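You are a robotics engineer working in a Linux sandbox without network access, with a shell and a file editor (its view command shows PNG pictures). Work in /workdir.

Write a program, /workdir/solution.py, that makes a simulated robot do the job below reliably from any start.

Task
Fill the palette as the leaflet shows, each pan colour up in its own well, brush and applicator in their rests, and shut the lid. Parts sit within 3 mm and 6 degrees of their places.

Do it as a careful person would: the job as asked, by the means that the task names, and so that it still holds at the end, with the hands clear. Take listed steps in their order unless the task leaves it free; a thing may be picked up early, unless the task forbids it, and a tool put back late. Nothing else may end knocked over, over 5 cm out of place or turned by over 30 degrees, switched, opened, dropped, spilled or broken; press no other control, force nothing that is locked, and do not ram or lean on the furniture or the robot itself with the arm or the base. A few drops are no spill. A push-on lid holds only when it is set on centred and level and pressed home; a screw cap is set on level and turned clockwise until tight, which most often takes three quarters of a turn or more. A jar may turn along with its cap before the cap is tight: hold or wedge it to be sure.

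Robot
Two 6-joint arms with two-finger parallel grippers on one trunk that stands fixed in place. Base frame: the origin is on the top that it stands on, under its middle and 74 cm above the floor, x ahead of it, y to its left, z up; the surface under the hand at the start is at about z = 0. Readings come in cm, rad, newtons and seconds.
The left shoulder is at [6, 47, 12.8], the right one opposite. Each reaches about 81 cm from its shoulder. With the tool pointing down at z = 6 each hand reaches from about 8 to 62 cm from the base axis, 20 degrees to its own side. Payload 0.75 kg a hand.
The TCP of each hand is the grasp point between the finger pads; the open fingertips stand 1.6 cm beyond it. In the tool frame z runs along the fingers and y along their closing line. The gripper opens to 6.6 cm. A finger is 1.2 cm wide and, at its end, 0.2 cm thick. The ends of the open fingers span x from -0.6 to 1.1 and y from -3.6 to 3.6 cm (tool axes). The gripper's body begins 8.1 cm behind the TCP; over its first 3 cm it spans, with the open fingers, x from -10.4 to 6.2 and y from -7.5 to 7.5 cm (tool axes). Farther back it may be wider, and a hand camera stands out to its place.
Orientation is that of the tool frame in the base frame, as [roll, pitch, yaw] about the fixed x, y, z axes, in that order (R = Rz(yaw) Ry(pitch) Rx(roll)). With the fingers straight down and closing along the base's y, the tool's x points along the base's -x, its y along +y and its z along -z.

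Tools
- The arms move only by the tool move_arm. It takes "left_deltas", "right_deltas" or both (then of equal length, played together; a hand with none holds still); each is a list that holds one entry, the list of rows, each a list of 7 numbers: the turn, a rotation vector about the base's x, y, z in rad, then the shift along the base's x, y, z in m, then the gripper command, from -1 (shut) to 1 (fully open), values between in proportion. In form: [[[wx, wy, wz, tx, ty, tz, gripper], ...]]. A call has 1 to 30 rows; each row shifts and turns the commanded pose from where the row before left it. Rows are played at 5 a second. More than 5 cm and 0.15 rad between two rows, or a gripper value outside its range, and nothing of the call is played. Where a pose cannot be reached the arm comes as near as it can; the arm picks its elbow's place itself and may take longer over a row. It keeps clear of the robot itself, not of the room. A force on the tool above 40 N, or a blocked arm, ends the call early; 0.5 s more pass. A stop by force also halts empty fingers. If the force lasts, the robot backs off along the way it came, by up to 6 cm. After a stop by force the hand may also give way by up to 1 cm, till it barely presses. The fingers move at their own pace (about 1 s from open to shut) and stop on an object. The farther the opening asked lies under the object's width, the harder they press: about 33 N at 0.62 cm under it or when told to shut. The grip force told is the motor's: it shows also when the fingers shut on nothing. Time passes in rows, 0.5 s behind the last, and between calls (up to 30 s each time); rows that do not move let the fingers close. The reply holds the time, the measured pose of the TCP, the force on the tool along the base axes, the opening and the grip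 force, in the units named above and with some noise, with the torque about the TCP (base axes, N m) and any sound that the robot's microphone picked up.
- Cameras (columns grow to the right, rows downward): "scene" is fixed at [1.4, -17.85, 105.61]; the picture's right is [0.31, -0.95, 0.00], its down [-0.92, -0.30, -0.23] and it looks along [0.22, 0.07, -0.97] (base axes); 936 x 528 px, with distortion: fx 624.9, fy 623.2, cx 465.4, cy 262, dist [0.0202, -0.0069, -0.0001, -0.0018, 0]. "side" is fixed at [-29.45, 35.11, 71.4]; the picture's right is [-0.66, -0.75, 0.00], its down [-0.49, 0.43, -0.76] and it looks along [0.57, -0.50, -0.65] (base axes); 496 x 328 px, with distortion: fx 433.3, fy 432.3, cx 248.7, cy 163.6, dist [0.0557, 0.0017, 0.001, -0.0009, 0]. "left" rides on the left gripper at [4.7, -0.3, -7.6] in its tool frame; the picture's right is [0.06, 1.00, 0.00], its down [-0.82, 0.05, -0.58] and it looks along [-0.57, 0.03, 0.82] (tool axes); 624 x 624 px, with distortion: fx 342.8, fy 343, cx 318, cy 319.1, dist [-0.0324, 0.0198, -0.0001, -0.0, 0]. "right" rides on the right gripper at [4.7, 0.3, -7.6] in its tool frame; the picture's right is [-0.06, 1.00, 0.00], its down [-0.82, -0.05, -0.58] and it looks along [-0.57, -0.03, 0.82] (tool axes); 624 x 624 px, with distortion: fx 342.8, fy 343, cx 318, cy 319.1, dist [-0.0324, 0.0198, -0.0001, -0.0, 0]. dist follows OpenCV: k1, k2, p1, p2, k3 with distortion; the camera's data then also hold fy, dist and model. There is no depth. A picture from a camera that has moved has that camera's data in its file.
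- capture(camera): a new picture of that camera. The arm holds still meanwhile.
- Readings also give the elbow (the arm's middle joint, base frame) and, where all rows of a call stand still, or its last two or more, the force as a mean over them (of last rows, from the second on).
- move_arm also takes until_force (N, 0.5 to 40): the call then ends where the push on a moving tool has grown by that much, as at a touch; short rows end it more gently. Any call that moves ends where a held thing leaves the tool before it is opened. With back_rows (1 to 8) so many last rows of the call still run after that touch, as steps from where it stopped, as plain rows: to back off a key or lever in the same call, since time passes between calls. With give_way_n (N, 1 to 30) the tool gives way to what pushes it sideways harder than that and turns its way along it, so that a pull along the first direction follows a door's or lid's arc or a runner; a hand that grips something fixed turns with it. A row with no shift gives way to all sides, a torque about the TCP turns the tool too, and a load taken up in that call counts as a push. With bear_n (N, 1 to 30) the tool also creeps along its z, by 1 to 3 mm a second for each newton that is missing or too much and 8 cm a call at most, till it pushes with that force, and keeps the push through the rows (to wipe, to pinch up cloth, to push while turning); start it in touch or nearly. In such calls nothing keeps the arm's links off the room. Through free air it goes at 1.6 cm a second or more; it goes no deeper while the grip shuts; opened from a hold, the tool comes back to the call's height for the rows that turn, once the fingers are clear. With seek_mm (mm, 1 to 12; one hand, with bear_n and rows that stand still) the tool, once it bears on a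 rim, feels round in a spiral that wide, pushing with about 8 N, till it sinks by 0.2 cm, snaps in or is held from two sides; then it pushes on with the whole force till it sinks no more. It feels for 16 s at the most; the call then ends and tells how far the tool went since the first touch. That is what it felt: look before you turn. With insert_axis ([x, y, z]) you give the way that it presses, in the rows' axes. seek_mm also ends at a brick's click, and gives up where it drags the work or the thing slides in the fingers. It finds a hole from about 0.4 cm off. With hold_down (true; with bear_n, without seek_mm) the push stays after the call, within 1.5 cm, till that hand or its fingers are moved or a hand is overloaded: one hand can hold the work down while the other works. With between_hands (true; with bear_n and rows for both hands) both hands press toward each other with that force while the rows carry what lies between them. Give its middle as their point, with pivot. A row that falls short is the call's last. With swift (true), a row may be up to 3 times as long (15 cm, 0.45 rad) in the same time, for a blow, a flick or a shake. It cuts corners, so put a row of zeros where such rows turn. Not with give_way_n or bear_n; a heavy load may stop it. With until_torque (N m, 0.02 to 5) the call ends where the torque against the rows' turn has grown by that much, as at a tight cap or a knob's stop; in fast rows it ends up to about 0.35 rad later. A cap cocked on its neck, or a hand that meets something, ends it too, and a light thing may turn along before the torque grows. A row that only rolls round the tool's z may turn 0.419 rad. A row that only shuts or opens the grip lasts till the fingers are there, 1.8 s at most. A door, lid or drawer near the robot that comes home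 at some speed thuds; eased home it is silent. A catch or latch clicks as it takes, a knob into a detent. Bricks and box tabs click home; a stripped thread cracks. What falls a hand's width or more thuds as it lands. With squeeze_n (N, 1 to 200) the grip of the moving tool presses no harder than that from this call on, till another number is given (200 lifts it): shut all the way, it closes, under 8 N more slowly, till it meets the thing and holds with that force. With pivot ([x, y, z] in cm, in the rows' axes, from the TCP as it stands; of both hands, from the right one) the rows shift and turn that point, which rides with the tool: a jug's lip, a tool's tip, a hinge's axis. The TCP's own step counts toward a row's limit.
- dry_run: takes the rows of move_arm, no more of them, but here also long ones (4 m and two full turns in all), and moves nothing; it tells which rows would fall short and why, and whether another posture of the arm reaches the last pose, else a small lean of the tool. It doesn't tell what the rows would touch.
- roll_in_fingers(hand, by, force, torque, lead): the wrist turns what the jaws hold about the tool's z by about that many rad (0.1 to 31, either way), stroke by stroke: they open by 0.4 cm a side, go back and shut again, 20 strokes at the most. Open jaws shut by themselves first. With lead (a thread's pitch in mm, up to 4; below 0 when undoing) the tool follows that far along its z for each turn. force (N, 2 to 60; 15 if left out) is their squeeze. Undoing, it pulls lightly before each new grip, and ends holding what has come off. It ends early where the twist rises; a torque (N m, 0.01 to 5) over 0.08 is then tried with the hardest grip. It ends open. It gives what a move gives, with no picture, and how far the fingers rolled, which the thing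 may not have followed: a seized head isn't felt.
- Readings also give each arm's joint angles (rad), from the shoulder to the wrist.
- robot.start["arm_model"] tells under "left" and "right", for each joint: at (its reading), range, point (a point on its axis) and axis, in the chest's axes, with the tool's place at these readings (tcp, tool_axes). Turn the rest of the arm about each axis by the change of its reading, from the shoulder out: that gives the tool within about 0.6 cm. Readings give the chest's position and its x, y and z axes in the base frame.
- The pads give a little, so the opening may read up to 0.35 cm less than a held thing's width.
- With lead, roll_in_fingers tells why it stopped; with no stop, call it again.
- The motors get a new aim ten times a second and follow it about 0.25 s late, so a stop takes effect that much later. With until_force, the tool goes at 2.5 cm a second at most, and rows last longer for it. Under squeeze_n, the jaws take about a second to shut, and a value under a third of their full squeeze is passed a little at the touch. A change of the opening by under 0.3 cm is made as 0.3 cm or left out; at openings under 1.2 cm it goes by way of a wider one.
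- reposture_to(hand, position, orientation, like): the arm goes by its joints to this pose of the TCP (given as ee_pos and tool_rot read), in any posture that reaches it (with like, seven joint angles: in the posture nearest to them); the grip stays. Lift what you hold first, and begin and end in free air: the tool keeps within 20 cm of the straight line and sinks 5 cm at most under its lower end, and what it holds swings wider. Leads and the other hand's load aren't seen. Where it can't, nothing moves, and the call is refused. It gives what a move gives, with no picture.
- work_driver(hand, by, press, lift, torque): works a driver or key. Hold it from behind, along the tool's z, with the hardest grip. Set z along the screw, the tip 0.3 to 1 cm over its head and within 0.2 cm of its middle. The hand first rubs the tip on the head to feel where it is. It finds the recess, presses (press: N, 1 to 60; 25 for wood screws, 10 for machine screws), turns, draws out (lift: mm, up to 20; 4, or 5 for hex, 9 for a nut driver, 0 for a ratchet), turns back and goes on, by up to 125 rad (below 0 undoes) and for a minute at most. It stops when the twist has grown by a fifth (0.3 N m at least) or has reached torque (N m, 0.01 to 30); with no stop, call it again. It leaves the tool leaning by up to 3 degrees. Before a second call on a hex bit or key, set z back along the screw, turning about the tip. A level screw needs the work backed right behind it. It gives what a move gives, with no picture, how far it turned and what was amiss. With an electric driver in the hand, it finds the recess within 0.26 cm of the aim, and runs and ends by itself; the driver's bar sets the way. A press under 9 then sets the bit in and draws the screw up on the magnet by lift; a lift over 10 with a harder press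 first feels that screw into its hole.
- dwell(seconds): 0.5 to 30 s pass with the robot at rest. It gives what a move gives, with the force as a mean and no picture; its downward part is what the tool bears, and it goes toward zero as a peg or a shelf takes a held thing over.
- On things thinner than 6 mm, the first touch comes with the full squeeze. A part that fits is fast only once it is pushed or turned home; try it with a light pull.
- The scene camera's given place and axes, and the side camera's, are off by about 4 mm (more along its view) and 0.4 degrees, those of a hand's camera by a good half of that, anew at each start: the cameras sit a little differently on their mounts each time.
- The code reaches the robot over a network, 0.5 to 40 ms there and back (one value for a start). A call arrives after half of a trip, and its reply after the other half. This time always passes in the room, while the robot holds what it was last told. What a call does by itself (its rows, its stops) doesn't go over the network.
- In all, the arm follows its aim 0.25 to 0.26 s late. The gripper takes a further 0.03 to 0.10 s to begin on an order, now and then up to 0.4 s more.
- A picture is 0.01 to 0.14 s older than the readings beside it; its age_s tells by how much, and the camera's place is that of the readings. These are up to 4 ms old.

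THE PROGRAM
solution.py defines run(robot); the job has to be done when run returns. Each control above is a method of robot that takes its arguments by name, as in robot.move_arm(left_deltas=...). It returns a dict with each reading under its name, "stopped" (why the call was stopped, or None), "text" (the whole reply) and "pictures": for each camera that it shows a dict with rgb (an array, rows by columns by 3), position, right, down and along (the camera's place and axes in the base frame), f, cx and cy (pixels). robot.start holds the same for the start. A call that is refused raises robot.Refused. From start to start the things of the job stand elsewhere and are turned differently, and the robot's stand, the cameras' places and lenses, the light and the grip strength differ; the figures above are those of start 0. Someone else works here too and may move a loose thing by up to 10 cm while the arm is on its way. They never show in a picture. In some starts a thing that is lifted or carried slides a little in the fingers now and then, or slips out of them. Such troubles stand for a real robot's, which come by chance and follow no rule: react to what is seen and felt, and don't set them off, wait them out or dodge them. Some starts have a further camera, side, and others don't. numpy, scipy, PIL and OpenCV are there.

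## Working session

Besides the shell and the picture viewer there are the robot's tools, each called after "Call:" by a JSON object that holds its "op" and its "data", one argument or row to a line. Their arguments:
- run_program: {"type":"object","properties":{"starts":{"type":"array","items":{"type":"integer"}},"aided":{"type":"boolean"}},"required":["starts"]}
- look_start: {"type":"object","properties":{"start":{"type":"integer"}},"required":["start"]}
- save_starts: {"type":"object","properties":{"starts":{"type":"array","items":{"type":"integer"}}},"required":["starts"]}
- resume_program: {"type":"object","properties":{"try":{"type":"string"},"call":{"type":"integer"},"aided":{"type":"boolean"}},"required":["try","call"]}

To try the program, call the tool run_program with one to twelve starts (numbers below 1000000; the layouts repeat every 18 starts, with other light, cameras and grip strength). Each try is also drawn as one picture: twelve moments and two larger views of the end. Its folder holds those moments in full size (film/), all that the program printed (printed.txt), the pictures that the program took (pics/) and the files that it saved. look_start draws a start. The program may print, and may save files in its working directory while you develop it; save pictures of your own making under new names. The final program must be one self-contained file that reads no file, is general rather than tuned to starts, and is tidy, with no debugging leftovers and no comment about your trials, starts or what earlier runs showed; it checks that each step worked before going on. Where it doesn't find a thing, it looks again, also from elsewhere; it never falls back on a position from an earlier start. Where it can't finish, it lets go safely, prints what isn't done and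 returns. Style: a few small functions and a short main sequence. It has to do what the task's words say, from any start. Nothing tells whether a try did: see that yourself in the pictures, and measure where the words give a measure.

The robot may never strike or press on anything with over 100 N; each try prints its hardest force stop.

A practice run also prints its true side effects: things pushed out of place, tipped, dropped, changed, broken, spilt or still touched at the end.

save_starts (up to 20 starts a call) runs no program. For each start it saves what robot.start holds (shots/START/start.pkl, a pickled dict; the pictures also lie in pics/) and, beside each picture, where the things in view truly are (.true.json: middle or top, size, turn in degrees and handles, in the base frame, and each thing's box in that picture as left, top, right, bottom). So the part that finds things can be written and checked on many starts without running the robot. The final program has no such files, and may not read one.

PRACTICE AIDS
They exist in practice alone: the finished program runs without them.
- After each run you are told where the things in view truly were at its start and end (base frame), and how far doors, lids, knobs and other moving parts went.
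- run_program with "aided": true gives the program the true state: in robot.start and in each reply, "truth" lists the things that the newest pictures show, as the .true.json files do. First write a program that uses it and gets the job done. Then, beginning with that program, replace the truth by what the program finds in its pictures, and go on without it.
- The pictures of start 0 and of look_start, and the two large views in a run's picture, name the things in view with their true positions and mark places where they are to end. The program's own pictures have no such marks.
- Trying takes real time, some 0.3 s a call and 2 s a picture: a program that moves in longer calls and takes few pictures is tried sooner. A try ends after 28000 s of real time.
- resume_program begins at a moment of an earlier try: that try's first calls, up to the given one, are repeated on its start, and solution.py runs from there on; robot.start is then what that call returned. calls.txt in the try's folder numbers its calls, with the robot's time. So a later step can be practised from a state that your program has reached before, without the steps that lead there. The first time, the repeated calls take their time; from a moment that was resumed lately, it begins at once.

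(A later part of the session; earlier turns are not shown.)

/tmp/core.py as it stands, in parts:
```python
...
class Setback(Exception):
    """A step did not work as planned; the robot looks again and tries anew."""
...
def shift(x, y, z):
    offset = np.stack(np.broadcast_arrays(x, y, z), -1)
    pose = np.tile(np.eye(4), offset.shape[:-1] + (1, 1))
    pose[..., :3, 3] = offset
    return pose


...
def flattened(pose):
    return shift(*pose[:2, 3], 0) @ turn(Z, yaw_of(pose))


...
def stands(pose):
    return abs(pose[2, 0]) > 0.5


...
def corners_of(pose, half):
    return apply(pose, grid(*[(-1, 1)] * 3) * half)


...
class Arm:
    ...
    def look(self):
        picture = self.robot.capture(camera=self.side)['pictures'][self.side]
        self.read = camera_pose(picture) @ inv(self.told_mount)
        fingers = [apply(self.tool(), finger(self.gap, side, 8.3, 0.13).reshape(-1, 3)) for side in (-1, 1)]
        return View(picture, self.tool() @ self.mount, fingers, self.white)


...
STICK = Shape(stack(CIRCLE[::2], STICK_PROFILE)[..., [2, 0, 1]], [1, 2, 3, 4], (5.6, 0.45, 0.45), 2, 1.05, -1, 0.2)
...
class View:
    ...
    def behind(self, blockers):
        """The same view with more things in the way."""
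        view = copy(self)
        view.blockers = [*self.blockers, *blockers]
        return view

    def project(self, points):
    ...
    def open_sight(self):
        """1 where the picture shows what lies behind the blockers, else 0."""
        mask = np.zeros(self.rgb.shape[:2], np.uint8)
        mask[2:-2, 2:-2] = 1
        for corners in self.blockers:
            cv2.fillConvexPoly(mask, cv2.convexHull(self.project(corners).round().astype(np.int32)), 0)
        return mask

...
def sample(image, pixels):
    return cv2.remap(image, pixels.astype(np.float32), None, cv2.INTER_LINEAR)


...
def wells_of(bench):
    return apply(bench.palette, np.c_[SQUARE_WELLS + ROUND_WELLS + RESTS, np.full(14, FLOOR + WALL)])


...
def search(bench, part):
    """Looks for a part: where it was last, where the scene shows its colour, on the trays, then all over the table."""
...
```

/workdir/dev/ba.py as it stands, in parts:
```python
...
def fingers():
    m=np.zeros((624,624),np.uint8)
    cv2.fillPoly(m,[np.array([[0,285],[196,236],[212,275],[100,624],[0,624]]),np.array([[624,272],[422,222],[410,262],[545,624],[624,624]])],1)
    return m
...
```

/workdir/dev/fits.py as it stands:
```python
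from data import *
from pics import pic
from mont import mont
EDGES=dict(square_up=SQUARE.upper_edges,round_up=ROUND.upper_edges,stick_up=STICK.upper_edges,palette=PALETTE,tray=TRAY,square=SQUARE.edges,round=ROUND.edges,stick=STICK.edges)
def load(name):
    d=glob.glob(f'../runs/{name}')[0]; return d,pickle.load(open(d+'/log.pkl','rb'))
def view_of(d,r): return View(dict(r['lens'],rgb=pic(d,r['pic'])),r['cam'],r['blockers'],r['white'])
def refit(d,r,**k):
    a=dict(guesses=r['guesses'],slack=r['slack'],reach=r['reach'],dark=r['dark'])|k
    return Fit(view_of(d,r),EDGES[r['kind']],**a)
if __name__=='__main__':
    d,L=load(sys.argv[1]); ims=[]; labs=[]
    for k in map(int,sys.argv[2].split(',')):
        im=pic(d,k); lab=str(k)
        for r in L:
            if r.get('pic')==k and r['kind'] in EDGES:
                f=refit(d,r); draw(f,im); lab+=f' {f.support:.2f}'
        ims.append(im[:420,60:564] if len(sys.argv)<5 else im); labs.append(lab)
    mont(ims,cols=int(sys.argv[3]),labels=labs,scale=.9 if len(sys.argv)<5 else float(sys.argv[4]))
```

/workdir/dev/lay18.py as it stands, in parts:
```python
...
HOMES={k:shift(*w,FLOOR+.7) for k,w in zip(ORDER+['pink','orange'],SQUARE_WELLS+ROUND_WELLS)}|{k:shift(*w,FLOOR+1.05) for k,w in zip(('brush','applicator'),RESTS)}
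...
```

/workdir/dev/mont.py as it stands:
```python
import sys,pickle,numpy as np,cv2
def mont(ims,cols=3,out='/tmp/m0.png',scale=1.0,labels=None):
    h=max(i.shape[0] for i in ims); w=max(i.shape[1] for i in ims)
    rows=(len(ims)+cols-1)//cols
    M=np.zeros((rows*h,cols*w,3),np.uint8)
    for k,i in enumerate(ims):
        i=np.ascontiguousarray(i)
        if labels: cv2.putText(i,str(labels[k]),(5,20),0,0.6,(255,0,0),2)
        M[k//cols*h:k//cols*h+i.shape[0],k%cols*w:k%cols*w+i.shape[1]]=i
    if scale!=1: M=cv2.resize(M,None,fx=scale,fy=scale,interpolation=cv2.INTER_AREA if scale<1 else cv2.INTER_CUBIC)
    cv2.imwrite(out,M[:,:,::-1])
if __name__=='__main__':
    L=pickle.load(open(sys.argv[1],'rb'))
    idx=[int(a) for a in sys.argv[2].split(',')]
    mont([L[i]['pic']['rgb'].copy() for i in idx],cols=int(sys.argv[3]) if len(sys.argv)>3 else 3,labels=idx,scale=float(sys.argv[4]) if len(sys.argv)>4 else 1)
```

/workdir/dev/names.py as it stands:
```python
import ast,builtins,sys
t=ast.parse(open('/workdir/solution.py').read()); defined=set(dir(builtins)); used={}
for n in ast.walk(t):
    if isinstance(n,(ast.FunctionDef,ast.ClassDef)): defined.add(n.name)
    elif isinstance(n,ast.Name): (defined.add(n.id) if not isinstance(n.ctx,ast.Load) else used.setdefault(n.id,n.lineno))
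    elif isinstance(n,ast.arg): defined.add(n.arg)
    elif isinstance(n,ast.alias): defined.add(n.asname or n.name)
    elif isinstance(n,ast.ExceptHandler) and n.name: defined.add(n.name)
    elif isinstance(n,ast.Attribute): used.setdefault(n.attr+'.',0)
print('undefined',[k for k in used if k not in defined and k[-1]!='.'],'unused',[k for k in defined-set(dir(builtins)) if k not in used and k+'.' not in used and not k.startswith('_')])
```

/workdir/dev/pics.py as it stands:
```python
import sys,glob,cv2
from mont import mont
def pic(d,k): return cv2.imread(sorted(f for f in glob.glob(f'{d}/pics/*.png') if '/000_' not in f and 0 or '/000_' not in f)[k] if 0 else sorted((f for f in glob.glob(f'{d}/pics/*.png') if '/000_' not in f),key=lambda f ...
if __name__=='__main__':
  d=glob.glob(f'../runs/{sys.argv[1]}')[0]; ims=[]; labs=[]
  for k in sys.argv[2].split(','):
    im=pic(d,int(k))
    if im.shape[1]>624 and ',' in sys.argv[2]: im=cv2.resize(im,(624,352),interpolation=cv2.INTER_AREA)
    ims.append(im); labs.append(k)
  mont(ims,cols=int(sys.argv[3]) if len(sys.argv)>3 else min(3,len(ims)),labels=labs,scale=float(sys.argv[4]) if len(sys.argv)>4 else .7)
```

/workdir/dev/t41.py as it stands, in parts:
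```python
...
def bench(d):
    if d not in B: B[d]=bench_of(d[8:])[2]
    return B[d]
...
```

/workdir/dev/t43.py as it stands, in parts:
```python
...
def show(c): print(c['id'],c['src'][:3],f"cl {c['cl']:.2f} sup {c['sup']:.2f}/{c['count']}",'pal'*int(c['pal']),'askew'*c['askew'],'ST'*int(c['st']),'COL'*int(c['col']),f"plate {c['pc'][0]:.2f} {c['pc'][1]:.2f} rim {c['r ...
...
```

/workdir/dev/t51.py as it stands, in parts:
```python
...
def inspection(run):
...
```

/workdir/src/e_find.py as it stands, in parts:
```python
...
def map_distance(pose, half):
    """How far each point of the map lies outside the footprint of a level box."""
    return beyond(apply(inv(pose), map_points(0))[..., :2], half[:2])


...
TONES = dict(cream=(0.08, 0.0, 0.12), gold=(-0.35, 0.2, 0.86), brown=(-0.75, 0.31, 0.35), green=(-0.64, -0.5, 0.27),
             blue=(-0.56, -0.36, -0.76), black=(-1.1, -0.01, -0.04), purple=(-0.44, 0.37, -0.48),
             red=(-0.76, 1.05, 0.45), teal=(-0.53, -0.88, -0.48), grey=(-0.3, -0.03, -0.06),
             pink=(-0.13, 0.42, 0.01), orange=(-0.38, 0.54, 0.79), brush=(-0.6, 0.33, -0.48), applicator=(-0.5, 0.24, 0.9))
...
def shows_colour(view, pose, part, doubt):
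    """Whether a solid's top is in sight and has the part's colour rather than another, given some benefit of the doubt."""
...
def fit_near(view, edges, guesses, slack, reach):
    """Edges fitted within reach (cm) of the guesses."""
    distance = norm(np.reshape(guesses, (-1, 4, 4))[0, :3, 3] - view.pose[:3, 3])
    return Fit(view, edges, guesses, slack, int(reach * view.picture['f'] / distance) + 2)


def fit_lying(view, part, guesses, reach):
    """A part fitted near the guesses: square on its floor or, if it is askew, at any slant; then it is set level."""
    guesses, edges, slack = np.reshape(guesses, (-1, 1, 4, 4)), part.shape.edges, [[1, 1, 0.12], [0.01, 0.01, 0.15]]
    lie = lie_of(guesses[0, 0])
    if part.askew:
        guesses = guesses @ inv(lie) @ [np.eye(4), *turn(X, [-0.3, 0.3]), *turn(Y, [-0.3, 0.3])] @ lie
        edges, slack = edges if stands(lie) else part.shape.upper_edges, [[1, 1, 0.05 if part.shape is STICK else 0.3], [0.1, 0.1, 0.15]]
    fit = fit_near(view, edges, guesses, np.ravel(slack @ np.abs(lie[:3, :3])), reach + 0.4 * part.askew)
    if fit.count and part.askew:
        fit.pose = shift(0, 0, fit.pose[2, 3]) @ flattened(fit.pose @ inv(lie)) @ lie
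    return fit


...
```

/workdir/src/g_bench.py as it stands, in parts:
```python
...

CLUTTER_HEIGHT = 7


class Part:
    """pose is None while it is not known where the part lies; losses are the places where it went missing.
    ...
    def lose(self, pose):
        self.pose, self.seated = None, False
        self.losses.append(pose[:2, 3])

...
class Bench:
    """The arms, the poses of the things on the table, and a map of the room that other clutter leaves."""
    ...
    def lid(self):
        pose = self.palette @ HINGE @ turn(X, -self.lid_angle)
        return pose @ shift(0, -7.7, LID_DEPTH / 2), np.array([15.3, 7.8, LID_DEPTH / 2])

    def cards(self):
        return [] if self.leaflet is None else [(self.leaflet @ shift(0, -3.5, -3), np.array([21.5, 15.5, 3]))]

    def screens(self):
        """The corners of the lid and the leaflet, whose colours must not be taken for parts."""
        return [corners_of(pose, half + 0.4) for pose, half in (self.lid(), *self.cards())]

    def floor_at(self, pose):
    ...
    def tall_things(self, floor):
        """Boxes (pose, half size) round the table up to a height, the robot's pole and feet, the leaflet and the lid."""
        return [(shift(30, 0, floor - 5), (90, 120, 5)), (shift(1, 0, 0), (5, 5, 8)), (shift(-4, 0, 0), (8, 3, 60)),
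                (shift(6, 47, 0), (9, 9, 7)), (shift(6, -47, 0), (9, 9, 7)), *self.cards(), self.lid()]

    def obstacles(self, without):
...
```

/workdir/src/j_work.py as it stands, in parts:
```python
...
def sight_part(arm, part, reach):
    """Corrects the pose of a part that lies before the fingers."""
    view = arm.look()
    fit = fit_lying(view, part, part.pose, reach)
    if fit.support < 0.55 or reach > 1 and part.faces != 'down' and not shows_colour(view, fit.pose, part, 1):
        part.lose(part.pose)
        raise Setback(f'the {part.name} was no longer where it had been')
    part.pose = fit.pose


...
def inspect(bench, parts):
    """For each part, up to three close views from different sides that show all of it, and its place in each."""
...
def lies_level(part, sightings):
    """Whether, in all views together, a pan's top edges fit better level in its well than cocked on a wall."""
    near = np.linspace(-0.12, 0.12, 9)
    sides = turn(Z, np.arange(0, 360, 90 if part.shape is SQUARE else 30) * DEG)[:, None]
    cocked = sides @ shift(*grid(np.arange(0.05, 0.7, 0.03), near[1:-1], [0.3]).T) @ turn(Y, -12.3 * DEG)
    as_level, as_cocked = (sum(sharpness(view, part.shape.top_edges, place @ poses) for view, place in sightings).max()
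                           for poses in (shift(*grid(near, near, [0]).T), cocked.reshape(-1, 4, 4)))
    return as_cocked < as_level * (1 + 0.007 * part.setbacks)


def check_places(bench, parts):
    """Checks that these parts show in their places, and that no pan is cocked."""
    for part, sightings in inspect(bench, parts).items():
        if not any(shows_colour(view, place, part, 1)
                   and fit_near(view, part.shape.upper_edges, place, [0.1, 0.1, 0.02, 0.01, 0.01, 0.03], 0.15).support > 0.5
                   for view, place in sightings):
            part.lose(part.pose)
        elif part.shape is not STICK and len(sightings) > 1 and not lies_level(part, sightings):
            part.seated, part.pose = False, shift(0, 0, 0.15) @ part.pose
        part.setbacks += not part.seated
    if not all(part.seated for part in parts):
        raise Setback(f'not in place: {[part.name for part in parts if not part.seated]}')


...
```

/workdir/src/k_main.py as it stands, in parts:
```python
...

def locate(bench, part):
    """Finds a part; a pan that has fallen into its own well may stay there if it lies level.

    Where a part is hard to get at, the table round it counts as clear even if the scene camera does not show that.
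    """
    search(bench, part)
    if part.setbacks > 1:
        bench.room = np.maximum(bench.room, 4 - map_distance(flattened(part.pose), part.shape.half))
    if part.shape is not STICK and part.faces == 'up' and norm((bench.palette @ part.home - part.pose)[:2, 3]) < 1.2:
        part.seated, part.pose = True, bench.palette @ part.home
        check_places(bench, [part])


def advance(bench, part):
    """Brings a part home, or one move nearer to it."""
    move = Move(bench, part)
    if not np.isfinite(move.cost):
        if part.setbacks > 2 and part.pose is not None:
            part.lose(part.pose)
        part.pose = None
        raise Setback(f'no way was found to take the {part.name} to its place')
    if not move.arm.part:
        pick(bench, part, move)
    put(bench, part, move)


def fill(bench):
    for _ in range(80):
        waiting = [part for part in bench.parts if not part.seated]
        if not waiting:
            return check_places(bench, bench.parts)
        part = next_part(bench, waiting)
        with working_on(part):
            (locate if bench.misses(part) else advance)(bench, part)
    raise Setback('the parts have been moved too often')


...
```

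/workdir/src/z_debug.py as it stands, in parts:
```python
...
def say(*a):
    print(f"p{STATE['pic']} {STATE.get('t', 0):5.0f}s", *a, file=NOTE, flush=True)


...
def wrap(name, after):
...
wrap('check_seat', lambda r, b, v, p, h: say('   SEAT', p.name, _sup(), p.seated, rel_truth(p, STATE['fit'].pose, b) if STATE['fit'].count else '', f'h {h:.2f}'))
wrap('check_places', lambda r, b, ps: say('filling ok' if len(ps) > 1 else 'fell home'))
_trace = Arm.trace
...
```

```bash
cd /workdir; cat > dev/t54.py <<'E'
from fits import *
from lay18 import HOMES
d,L=load('031_start60')
for r in L:
    if r.get('pic') in (105,106,108,112,114,115,120,122) and r['kind'].startswith('square') and r['pose'] is not None and r['support']>.5:
        H=r['palette']@HOMES['black']; g=np.reshape(r['guesses'],(-1,4,4))[0]
        print(r['pic'],r['kind'],f"{r['support']:.2f}",(inv(H)@g)[:3,3],(inv(H)@r['pose'])[:3,3],(inv(H)@r['pose'])[2,:3])
E
dev/pd t54.py; dev/pd fits.py 031_start60 105,106,108,112,114,122 3
```

```text
105 square_up 1.00 [0.   0.   0.15] [ 0.08 -0.04  0.82] [-0.    0.01  1.  ]
106 square_up 1.00 [ 0.08 -0.04  0.82] [-0.01  0.12  1.02] [ 0.01 -0.01  1.  ]
108 square_up 0.69 [-0.22 -0.23  0.18] [0.4  0.04 0.15] [-0.01 -0.01  1.  ]
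108 square 0.93 [-0.22 -0.22  0.98] [ 0.2 -0.2  1.4] [-0.91  0.06 -0.41]
108 square_up 0.95 [16.97 -0.53  0.1 ] [18.44  0.1  -0.08] [ 0.01 -0.2   0.98]
108 square 0.64 [16.98 -0.52  0.9 ] [18.14 -0.48  0.95] [-0.93 -0.02  0.38]
108 square_up 0.70 [13.75 -5.11  0.15] [13.65 -5.77  0.17] [-0.34  0.04  0.94]
108 square 0.77 [13.75 -5.1   0.95] [14.45 -6.07  1.23] [-0.97 -0.24 -0.01]
108 square 0.89 [16.99  2.08  0.87] [16.03  2.28  1.01] [-0.93 -0.01  0.37]
108 square_up 0.65 [ 4.16 -3.06  0.18] [ 4.86 -3.11  0.18] [ 0.05 -0.34  0.94]
108 square 0.52 [ 4.16 -3.05  0.98] [ 3.09 -3.23  1.06] [-1.    0.01 -0.07]
108 square_up 0.85 [-1.24 -3.02  0.21] [-1.08 -3.58  0.27] [0.27 0.03 0.96]
108 square 0.64 [-1.24 -3.02  1.01] [-2.34 -1.83  0.71] [-0.94 -0.34 -0.06]
108 square_up 0.65 [19.96 -2.95  0.1 ] [19.93 -2.77  0.17] [ 0.3  -0.    0.96]
108 square 0.61 [19.96 -2.94  0.9 ] [19.32 -3.23  0.85] [-1.    0.05  0.08]
112 square 0.57 [-11.97  10.63  -1.03] [-13.09   9.85  -1.02] [-0.01  0.    1.  ]
112 square_up 0.76 [-11.97  10.63  -1.03] [-12.95   9.65  -0.99] [ 0.03 -0.07  1.  ]
112 square 0.74 [-11.96  10.63  -0.23] [-12.11  11.13  -0.22] [-1.   -0.01 -0.  ]
112 square_up 0.65 [-12.18   8.03  -1.  ] [-14.42   8.06  -1.39] [ 0.22 -0.1   0.97]
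112 square 0.64 [-12.18   8.03  -0.2 ] [-13.41   8.88  -0.2 ] [-1.    0.01  0.  ]
112 square_up 0.90 [-0.84 -2.83  0.21] [-0.89 -3.22  0.3 ] [-0.04 -0.27  0.96]
112 square 0.66 [-0.84 -2.82  1.01] [-1.5 -2.9  1.3] [-0.95 -0.03 -0.3 ]
112 square_up 0.52 [ 6.96 -2.87  0.17] [ 6.16 -2.3   0.4 ] [-0.28 -0.07  0.96]
112 square 0.52 [ 6.96 -2.87  0.97] [ 6.77 -2.72  1.03] [-0.93  0.35 -0.02]
112 square_up 0.55 [-10.39   6.42  -1.  ] [-10.34   6.69  -1.  ] [-0.03  0.    1.  ]
112 square 0.66 [-10.39   6.42  -0.2 ] [-12.06   5.68  -0.14] [-1.    0.01 -0.01]
114 square 0.59 [-11.99   6.43  -0.99] [-13.36   6.72  -0.97] [-0.01 -0.01  1.  ]
114 square_up 0.80 [-11.99   6.43  -0.99] [-12.59   3.9   -0.78] [ 0.22 -0.14  0.96]
114 square 0.61 [-11.99   6.43  -0.19] [-10.61   6.82  -0.22] [-1.    0.01  0.01]
114 square 0.52 [ -4.96 -22.21  -0.79] [ -5.35 -25.06  -0.67] [-0.01 -0.    1.  ]
114 square_up 0.60 [ -4.96 -22.21  -0.79] [ -4.98 -21.26  -0.98] [0.07 0.04 1.  ]
114 square_up 0.80 [ -9.16 -22.39  -0.76] [ -8.35 -22.38  -0.8 ] [0.09 0.03 1.  ]
114 square 0.77 [-11.81   3.83  -0.97] [-12.66   3.53  -0.96] [-0.   -0.01  1.  ]
114 square_up 0.75 [-11.81   3.83  -0.97] [-12.61   3.52  -0.69] [-0.27  0.03  0.96]
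114 square 0.66 [-11.8    3.83  -0.17] [-10.97   5.06  -0.21] [-1.    0.01  0.01]
114 square_up 0.75 [-9.16 11.61 -1.05] [-9.28 10.72 -0.8 ] [-0.08  0.31  0.95]
114 square 0.55 [-9.16 11.62 -0.25] [-8.96 11.7  -0.28] [-1.    0.01  0.01]
114 square_up 0.65 [-9.61  3.41 -0.98] [-11.6    3.41  -0.94] [0.07 0.   1.  ]
120 square 0.57 [-11.39   7.62  -1.01] [-11.65   9.13  -1.02] [-0.01 -0.01  1.  ]
120 square_up 0.55 [-11.39   7.62  -1.01] [-11.53   9.64  -0.76] [0.06 0.37 0.93]
120 square 0.76 [-11.38   7.63  -0.21] [-10.71   7.4   -0.21] [-1.   -0.01 -0.01]
120 square 0.59 [-11.57  10.42  -1.03] [-12.45  10.07  -1.05] [-0.01  0.    1.  ]
120 square_up 0.65 [-11.57  10.42  -1.03] [-12.28  10.79  -1.01] [0.35 0.07 0.93]
120 square 0.61 [-11.57  10.43  -0.23] [-12.38  10.41  -0.23] [-1.    0.   -0.01]
120 square_up 0.70 [-9.16 11.81 -1.05] [-8.73 10.72 -0.89] [0.06 0.32 0.95]
120 square 0.57 [-9.16 11.82 -0.25] [-8.58 11.48 -0.26] [-1.    0.01  0.01]
122 square 0.59 [-12.15  13.23  -1.05] [-11.58  11.85  -1.05] [-0.01  0.    1.  ]
122 square_up 0.80 [-12.15  13.23  -1.05] [-12.31  14.52  -0.74] [ 0.3  -0.12  0.95]
122 square 0.70 [-12.15  13.23  -0.25] [-12.3   14.84  -0.19] [-1.   -0.01 -0.  ]
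122 square 0.59 [-11.37  10.62  -1.03] [-12.    11.06  -1.04] [-0.01 -0.    1.  ]
122 square 0.75 [-11.36  10.63  -0.23] [-11.85  11.01  -0.24] [-1.    0.01  0.  ]
122 square 0.61 [-12.34  15.83  -1.07] [-13.44  16.87  -1.05] [-0.01  0.    1.  ]
122 square_up 0.80 [-12.34  15.83  -1.07] [-13.19  16.47  -0.86] [0.26 0.03 0.97]
122 square 0.73 [-12.33  15.84  -0.27] [-11.59  15.2   -0.28] [-1.   -0.01 -0.01]
122 square_up 0.90 [-1.24 -2.82  0.21] [-1.14 -3.49  0.18] [0.26 0.07 0.96]
122 square 0.59 [-1.24 -2.82  1.01] [-1.98 -3.57  0.91] [-0.97  0.23 -0.03]
122 square_up 0.63 [ 3.96 -2.85  0.18] [ 4.13 -2.91  0.25] [-0.01 -0.27  0.96]
122 square 0.51 [ 3.96 -2.85  0.98] [ 3.56 -3.16  1.13] [-0.93  0.36  0.06]
122 square 0.52 [-9.59  7.41 -1.01] [-9.54  9.25 -1.02] [-0.01  0.    1.  ]
122 square_up 0.55 [-9.59  7.41 -1.01] [-9.99  7.27 -1.04] [-0.01 -0.04  1.  ]
122 square 0.57 [-9.58  7.42 -0.21] [-9.64  8.58 -0.19] [-1.    0.01  0.  ]
```

View /tmp/m0.png

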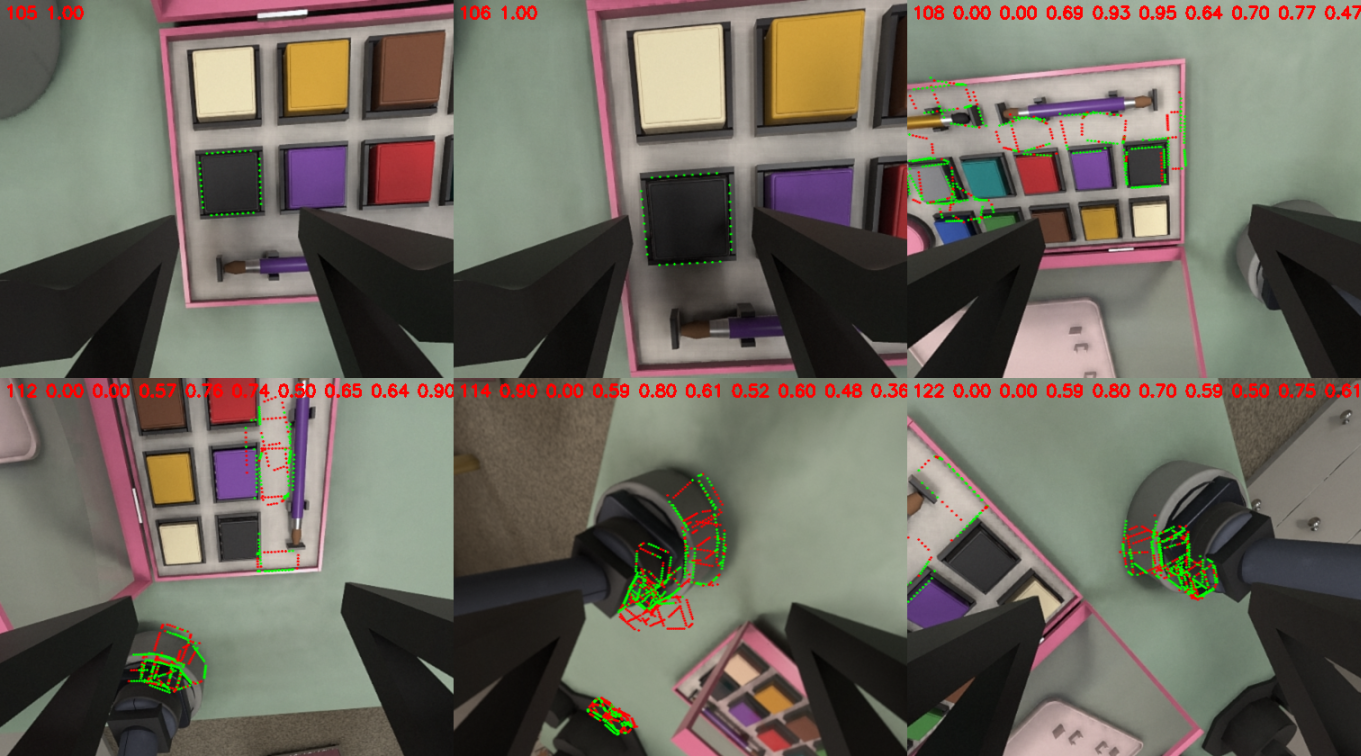

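```bash
cd /workdir; python - <<'E'
def sub(f,a,b):
    s=open(f).read(); assert s.count(a)==1,(f,a,s.count(a)); open(f,'w').write(s.replace(a,b))
sub('src/g_bench.py','''        """The corners of the lid and the leaflet, whose colours must not be taken for parts."""
        return [corners_of(pose, half + 0.4) for pose, half in (self.lid(), *self.cards())]
''','''        """The corners of the robot, the leaflet and the lid, whose colours must not be taken for parts."""
        return [corners_of(pose, np.add(half, 0.4)) for pose, half in self.tall_things(0)[1:]]
''')
sub('src/e_find.py','''def fit_lying(view, part, guesses, reach):
    """A part fitted near the guesses: square on its floor or, if it is askew, at any slant; then it is set level."""
''','''def fit_lying(view, part, guesses, reach, rise=0.3):
    """A part fitted near the guesses: square on its floor or, if it is askew, at any slant; then it is set level.

    rise is the slack in the height of a pan that is askew.
    """
''')
sub('src/e_find.py','''        edges, slack = edges if stands(lie) else part.shape.upper_edges, [[1, 1, 0.05 if part.shape is STICK else 0.3], [0.1, 0.1, 0.15]]
''','''        edges = edges if stands(lie) else part.shape.upper_edges
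        slack = [[1, 1, 0.05 if part.shape is STICK else rise], [0.1, 0.1, 0.15]]
''')
sub('src/j_work.py','''    """Corrects the pose of a part that lies before the fingers."""
    view = arm.look()
    fit = fit_lying(view, part, part.pose, reach)
''','''    """Corrects the pose of a part that lies before the fingers. Among dark wells the black pan's height does not show."""
    view = arm.look()
    fit = fit_lying(view, part, part.pose, reach, 0.03 if part.name == 'black' else 0.3)
''')
sub('src/j_work.py','''    return as_cocked < as_level * (1 + 0.007 * part.setbacks)


def check_places(bench, parts):
    """Checks that these parts show in their places, and that no pan is cocked."""
    for part, sightings in inspect(bench, parts).items():
        if not any(shows_colour(view, place, part, 1)
                   and fit_near(view, part.shape.upper_edges, place, [0.1, 0.1, 0.02, 0.01, 0.01, 0.03], 0.15).support > 0.5
                   for view, place in sightings):
            part.lose(part.pose)
''','''    return as_cocked < as_level * (1.01 + 0.007 * part.setbacks + 0.08 * (part.name == 'black'))


def times_shown(part, sightings):
    """In how many of the views the part's colour and outline are in its place."""
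    return sum(shows_colour(view, place, part, 1)
               and fit_near(view, part.shape.upper_edges, place, [0.1, 0.1, 0.02, 0.01, 0.01, 0.03], 0.15).support > 0.5
               for view, place in sightings)


def lies_home(bench, part):
    """Whether a pan that went missing near its own well lies level in it."""
    home = bench.palette @ part.home
    if part.shape is STICK or all(norm(place - home[:2, 3]) > 4 for place in part.losses):
        return False
    part.seated, part.pose, part.faces = True, home, 'up'
    sightings = inspect(bench, [part])[part]
    if times_shown(part, sightings) < max(2, 0.6 * len(sightings)) or not lies_level(part, sightings):
        part.seated, part.pose = False, None
    return part.seated


def check_places(bench):
    """Checks that all parts show in their places, and that no pan is cocked."""
    for part, sightings in inspect(bench, bench.parts).items():
        if not times_shown(part, sightings):
            part.lose(part.pose)
''')
sub('src/j_work.py','''    if not all(part.seated for part in parts):
        raise Setback(f'not in place: {[part.name for part in parts if not part.seated]}')
''','''    if not all(part.seated for part in bench.parts):
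        raise Setback(f'not in place: {[part.name for part in bench.parts if not part.seated]}')
''')
s=open('src/k_main.py').read()
a=s.index('def locate'); b=s.index('def advance')
s=s[:a]+'''def locate(bench, part):
    """Finds a part. If it is hard to get at, the table round it counts as clear though the scene may not show that."""
    if not lies_home(bench, part):
        search(bench, part)
        if part.setbacks > 1:
            bench.room = np.maximum(bench.room, 4 - map_distance(flattened(part.pose), part.shape.half))


'''+s[b:]
s=s.replace('check_places(bench, bench.parts)','check_places(bench)')
open('src/k_main.py','w').write(s)
sub('src/z_debug.py',"wrap('check_places', lambda r, b, ps: say('filling ok' if len(ps) > 1 else 'fell home'))","wrap('check_places', lambda r, b: say('filling ok'))\nwrap('lies_home', lambda r, b, p: r and say('fell home', p.name))")
E
cat > dev/t55.py <<'E'
from t51 import *
import t20
from lay18 import Rb
for run in sys.argv[1:]:
    d,I=inspection(run)
    if not I: continue
    o=[]
    for n in TONES:
        p=Part(n); S=sightings(*I,p)
        for v,Q in S:
            if v.white is None: print('nowhite')
        t=times_shown(p,S)
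        if t<len(S): o.append(f'{n} {t}/{len(S)}')
    # screens
    b=Bench(Rb); b.lid_angle=I[1]; m=[]
    for k,v,P in I[0]:
        b.palette=P; a=v.behind(b.screens()).open_sight(); c=v.behind(b.screens()[-1:]).open_sight()
        m.append(int((sample(a,v.project(wells_of(b))[None])!=sample(c,v.project(wells_of(b))[None])).sum()))
    print(run,*o,m,flush=True)
E
(dev/pd t55.py $(ls runs | grep -E '^(031)') > /tmp/a1 2>&1 &); dev/pd t55.py $(ls runs | grep -E '^(030)') ; sleep 8; cat /tmp/a1
```

```text
030_start58 brown 3/4 [0, 0, 0, 0, 0, 0, 0, 0]
030_start59 [2, 1, 0, 0, 0, 0, 1]
030_start61 [0, 1, 0, 2, 0, 0, 0, 0]
030_start62 [0, 1, 1, 1, 1, 2, 1]
030_start63 green 2/3 black 2/3 [0, 0, 0, 0, 0]
030_start64 [0, 0, 0, 0, 0, 0, 0]
031_start58 [0, 0, 0, 0, 0, 0, 0, 0]
031_start60 [0, 1, 3, 0, 0, 5, 0, 1]
031_start65 [2, 1, 0, 4, 1, 2, 0, 1, 0, 1]
031_start66 [0, 0, 0, 0, 0, 0, 0]
031_start67 [1, 0, 0, 1, 0, 1, 0, 0, 0, 0]
031_start68 cream 3/4 [2, 2, 0, 0, 0, 1, 0]
031_start69 [0, 0, 0, 0, 0, 0, 0]
031_start70 black 5/6 [1, 0, 9, 0, 0, 0, 0, 0, 0]
```

```bash
cd /workdir; python - <<'E'
def sub(f,a,b):
    s=open(f).read(); assert s.count(a)==1,(f,a,s.count(a)); open(f,'w').write(s.replace(a,b))
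sub('src/g_bench.py','''        """The corners of the robot, the leaflet and the lid, whose colours must not be taken for parts."""
        return [corners_of(pose, np.add(half, 0.4)) for pose, half in self.tall_things(0)[1:]]
''','''        """The corners of the robot's feet, the leaflet and the lid, whose colours must not be taken for parts."""
        return [corners_of(pose, np.add(half, 0.4)) for pose, half in (*FEET, *self.cards(), self.lid())]
''')
sub('src/g_bench.py','''        """Boxes (pose, half size) round the table up to a height, the robot's pole and feet, the leaflet and the lid."""
        return [(shift(30, 0, floor - 5), (90, 120, 5)), (shift(1, 0, 0), (5, 5, 8)), (shift(-4, 0, 0), (8, 3, 60)),
                (shift(6, 47, 0), (9, 9, 7)), (shift(6, -47, 0), (9, 9, 7)), *self.cards(), self.lid()]
''','''        """Boxes (pose, half size) round the table up to a height, the robot's pole and feet, the leaflet and the lid."""
        return [(shift(30, 0, floor - 5), (90, 120, 5)), POLE, *FEET, *self.cards(), self.lid()]
''')
sub('src/g_bench.py','''CLUTTER_HEIGHT = 7
''','''CLUTTER_HEIGHT = 7
POLE = shift(-4, 0, 0), (8, 3, 60)
FEET = (shift(1, 0, 4), (5, 5, 4)), (shift(6, 47, 3.5), (9, 9, 3.5)), (shift(6, -47, 3.5), (9, 9, 3.5))
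''')
E
(dev/pd t55.py 031_start60 031_start70 > /tmp/a1 2>&1 &); cat dev/t20.py | head -50; sleep 6; cat /tmp/a1; grep -n -B6 -A6 "out of reach" runs/031_start60/note.txt | cut -c1-170 | head -30
```

```text
from fits import *
import json,core,time
class Bn(Bench):
    def __init__(s): s.arms=[]; s.parts=[Part(n) for n in TONES]; s.lid_angle=LID_OPEN; s.trays=[]; s.cradles=[]; s.leaflet=None
WH={}
def rewhite(d,L,old):
    if d not in WH:
        WH[d]=[]
        for ks in ((1,2,3),(4,5,6)):
            rs=[max([r for r in L if r.get('pic')==k and r['kind']=='palette'],key=lambda r:r['support']) for k in ks]
            W=[]
            for r in rs:
                picture,valid=view_of(d,r).from_above(1); px=picture[valid]; lo,hi=np.percentile(px.min(1),[90,97]); W.append(px[(px.min(1)>=lo)&(px.min(1)<=hi)].mean(0))
            WH[d].append((np.median(W,0),np.median([white_of(view_of(d,r),r['pose']) for r in rs],0)))
    return min(WH[d],key=lambda w:min(norm(w[0]-old),norm(w[1]-old)))[1]
def bench_of(run):
    d,L=load(run); J=[g for g in sorted(glob.glob(d+'/pics/*.json')) if '/000_' not in g and 'true' not in g]
    notes=open(d+'/note.txt').read().split('\n'); first=int([l for l in notes if 'MOVE' in l][0].split()[0][1:])
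    lf=[l for l in notes if 'leaflet (' in l][0]; k=int(lf.split()[0][1:]); p=[float(x) for x in lf.split('[')[1].split(']')[0].split(',')]
    rs=[r for r in L if r['kind']=='tray' and r['pic']<=first]; rs=list({r['pic']:r for r in rs}.values())
    b=Bn(); b.palette=rs[0]['palette']; lens=json.load(open(J[0])); b.scene=View(dict(lens,rgb=pic(d,0)),camera_pose(lens)); b.scene.white=white_of(b.scene,b.palette)
    lens=json.load(open(J[k])); b.leaflet=find_leaflet(View(dict(lens,rgb=pic(d,k)),camera_pose(lens))); b.leaflet[:3,3]=p
    chart(b); T=layout([r for r in L if r.get('truth') and r['pic']<=first][::-1])
    return d,L,b,rs,T
if __name__=='__main__':
  tot=np.zeros(3,int)
  for run in sys.argv[1:]:
    d,L,b,rs,T=bench_of(run); out=''
    if 'cream' not in T:
        import re
        T0=json.load(open(f"../shots/{int(run.split('start')[1])%18}/pics/000_scene.true.json")) if 0 else None; print(run,'no names'); continue
    for r in rs:
        v=view_of(d,r); v.white=rewhite(d,L,r['white'])
        for p in b.parts: p.pose=None
        b.cradles=[]; find_parts(b,v); mask=v.open_sight()
        for p in b.parts:
            if p.name not in T: continue
            c=np.array(T[p.name]['centre']); uv=v.project(corners_of(tpose(T[p.name]),p.shape.half))
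            vis=sample(mask,uv[None]).all() and norm((v.pose@shift(0,-8,25))[:2,3]-c[:2])<18
            if p.pose is None:
                if vis: tot[1]+=1; out+=f" miss:{r['pic']}:{p.name}"
            elif norm(p.pose[:2,3]-c[:2])>2: tot[2]+=1; out+=f" FALSE:{r['pic']}:{p.name}"
            else: tot[0]+=1
    sp={p.name:[round(float(norm(s[:2,3]-T[p.name]["centre"][:2]))) for s,_ in spots_of(b.scene.behind(b.screens()),p,b.room>0)] for p in b.parts if p.name in T}
    print(run,out,'| scene',{k:v for k,v in sp.items() if not v or v[0]>2})
  print(tot)
031_start60 [0, 0, 0, 0, 0, 0, 0, 0]
031_start70 black 5/6 [0, 0, 0, 0, 0, 0, 0, 0, 0]
62-p32   262s       circled [ 0.06 -0.25 -0.01] F [4.1, -12.2, 1.5]
63-p32   264s       stirred [ 0.03 -0.24 -0.01] F [4.4, -13.9, -0.1]
64-p33   267s    palette sup 0.83/260 [ 0.08 -0.12  0.03  0.02 -0.11 -0.19]
65-p33   267s    SEAT green sup 0.93/27 True mine [-0.02  0.06  0.02] true [-0.06  0.03 -0.  ] tilt 0 yaw 0 h -0.02
66-p33   269s MOVE gold left up tilt -30 cost 9.7 [14.  18.   0.7] 1.5s
67-p33   269s MOVE gold left up tilt -30 cost 9.7 [14.  18.   0.7] 1.5s
68:p33   274s    travel SETBACK the left arm stopped: out of reach
69:p33   274s    pick SETBACK the left arm stopped: out of reach
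70-p34   279s survey palette [ 25.21 -10.87] 0 lid 119
71-p34   279s MOVE gold left up tilt -30 cost 9.7 [14.  18.   0.7] 1.6s
72-p34   279s MOVE gold left up tilt -30 cost 9.7 [14.  18.   0.7] 1.5s
73-p35   292s    sight sup 0.80/35 [-0.6  -0.23 -0.18] tilt 0
74-p36   294s    sight sup 1.00/36 [-0.64 -0.27 -0.08] tilt 0
75-p36   296s       reach err [ 0.04  0.22 -0.14] F [-1.2, -0.1, 1.8]
```

```bash
cd /workdir; grep -n -E "^ *[0-9]+" runs/031_start60/calls.txt | awk 'NR>=118 && NR<=136' | cut -c1-220; cat > dev/t56.py <<'E'
from fits import *
d,L=load('031_start60')
M=[r for r in L if r['kind']=='move']
for r in M:
    if 118<r['call']<140: print(r['call'],r['side'],r['q0'],'->',r['path'].tolist().__len__(),r['path'][:3].round(2).tolist())
E
dev/pd t56.py
```

```text
118:118 279.1 s move_arm
119:119 279.1 s capture
120:120 291.7 s move_arm
121:121 291.7 s capture
122:122 293.5 s move_arm
123:123 293.5 s capture
124:124 294.3 s move_arm
125:125 295.8 s move_arm
126:126 296.6 s move_arm
127:127 297.9 s move_arm
128:128 300.0 s move_arm
129:129 306.8 s move_arm
130:130 309.5 s move_arm
131:131 309.5 s capture
132:132 311.3 s move_arm
133:133 313.1 s move_arm
134:134 313.8 s move_arm
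135:135 314.7 s move_arm
136:136 316.2 s move_arm
120 left [ 0.13 -0.24  1.62  0.    1.75  0.14] -> 3 [[0.13, -0.24, 1.62, 0.0, 1.75, 0.14], [-0.8, 0.3, 1.82, -0.55, 0.71, -2.04], [-0.8, 0.3, 1.82, -0.55, 0.71, -2.04]]
122 left [-0.8   0.29  1.81 -0.54  0.71 -2.04] -> 2 [[-0.83, 0.38, 1.8, -0.58, 0.63, -2.02], [-0.86, 0.46, 1.79, -0.63, 0.57, -1.98]]
124 left [-0.86  0.46  1.79 -0.62  0.56 -1.99] -> 1 [[-0.86, 0.46, 1.78, -0.63, 0.58, -1.98]]
125 left [-0.86  0.46  1.79 -0.63  0.57 -1.98] -> 1 [[-0.86, 0.48, 1.79, -0.65, 0.55, -1.95]]
128 left [-0.86  0.49  1.8  -0.68  0.54 -1.92] -> 3 [[-0.86, 0.46, 1.78, -0.63, 0.58, -1.98], [-0.83, 0.38, 1.8, -0.58, 0.64, -2.01], [-0.8, 0.3, 1.81, -0.55, 0.71, -2.04]]
130 left [-0.8   0.3   1.81 -0.55  0.71 -2.03] -> 3 [[-0.75, 0.19, 1.8, -0.5, 0.85, -2.07], [-1.78, -0.1, 2.01, 0.56, 1.41, 1.09], [-1.78, 0.15, 2.01, 0.56, 1.16, 1.09]]
132 left [-1.77  0.15  2.01  0.56  1.16  1.09] -> 2 [[-1.73, 0.2, 2.05, 0.6, 1.06, 1.07], [-1.68, 0.26, 2.09, 0.65, 0.96, 1.04]]
133 left [-1.68  0.27  2.1   0.65  0.96  1.03] -> 1 [[-1.68, 0.31, 2.11, 0.68, 0.91, 0.99]]
134 left [-1.68  0.3   2.11  0.68  0.92  0.99] -> 1 [[-1.68, 0.3, 2.11, 0.68, 0.92, 0.99]]
136 left [-1.68  0.3   2.11  0.68  0.92  1.  ] -> 1 [[-1.67, 0.26, 2.1, 0.65, 0.96, 1.04]]
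137 left [-1.67  0.25  2.09  0.65  0.97  1.04] -> 2 [[-1.73, 0.2, 2.06, 0.6, 1.06, 1.07], [-1.78, 0.15, 2.01, 0.56, 1.17, 1.09]]
138 left [-1.78  0.15  2.01  0.56  1.16  1.09] -> 3 [[-1.78, 0.03, 2.01, 0.56, 1.28, 1.09], [-1.29, 0.11, 1.92, 0.0, 1.11, -1.29], [-1.29, 0.11, 1.92, 0.0, 1.11, -1.29]]
```

```bash
cd /workdir; grep -l "out of reach" runs/0[23]*/printed.txt; cat > dev/t56.py <<'E'
from fits import *
d,L=load('031_start60')
M=[r for r in L if r['kind']=='move']
for r in M:
    if 106<r['call']<120: print(r['call'],r['side'],r['q0'],'->',r['path'].tolist().__len__(),r['path'][:3].round(2).tolist())
E
dev/pd t56.py; sed -n 110,119p runs/031_start60/calls.txt
```

```text
runs/031_start60/printed.txt
110 left [-1.21  1.16  0.46  0.01  1.51  0.36] -> 1 [[-1.21, 1.16, 0.48, 0.01, 1.51, 0.36]]
111 left [-1.21  1.16  0.47  0.01  1.5   0.36] -> 1 [[-1.21, 1.16, 0.47, 0.01, 1.5, 0.36]]
113 left [-1.21  1.16  0.47  0.01  1.51  0.36] -> 1 [[-1.21, 1.15, 0.44, 0.01, 1.55, 0.36]]
115 left [-1.21  1.16  0.42  0.01  1.56  0.36] -> 2 [[-1.21, 1.16, 0.32, 0.01, 1.66, 0.36], [-1.21, 1.27, 0.0, 0.01, 1.87, 0.36]]
118 left [-1.21  0.93  0.49  0.01  1.76  0.36] -> 3 [[-1.21, 0.81, 0.49, 0.01, 1.88, 0.36], [0.14, -0.24, 1.63, -0.0, 1.75, 0.14], [0.14, -0.24, 1.63, -0.0, 1.75, 0.14]]
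110 263.8 s move_arm
111 264.5 s move_arm
112 265.4 s move_arm
113 266.9 s move_arm
114 266.9 s capture
115 269.3 s move_arm
116 273.6 s move_arm
117 274.8 s reposture_to
118 279.1 s move_arm
119 279.1 s capture
```

```bash
cd /workdir; dev/build; python dev/names.py; dev/pd t20.py 030_start58 031_start60 2>&1 | tail -3 | cut -c1-300
```

```text
1732 solution.py
undefined [] unused []
030_start58  | scene {}
031_start60  miss:13:cream | scene {'cream': [53, 1, 12, 8]}
[54  1  0]
```

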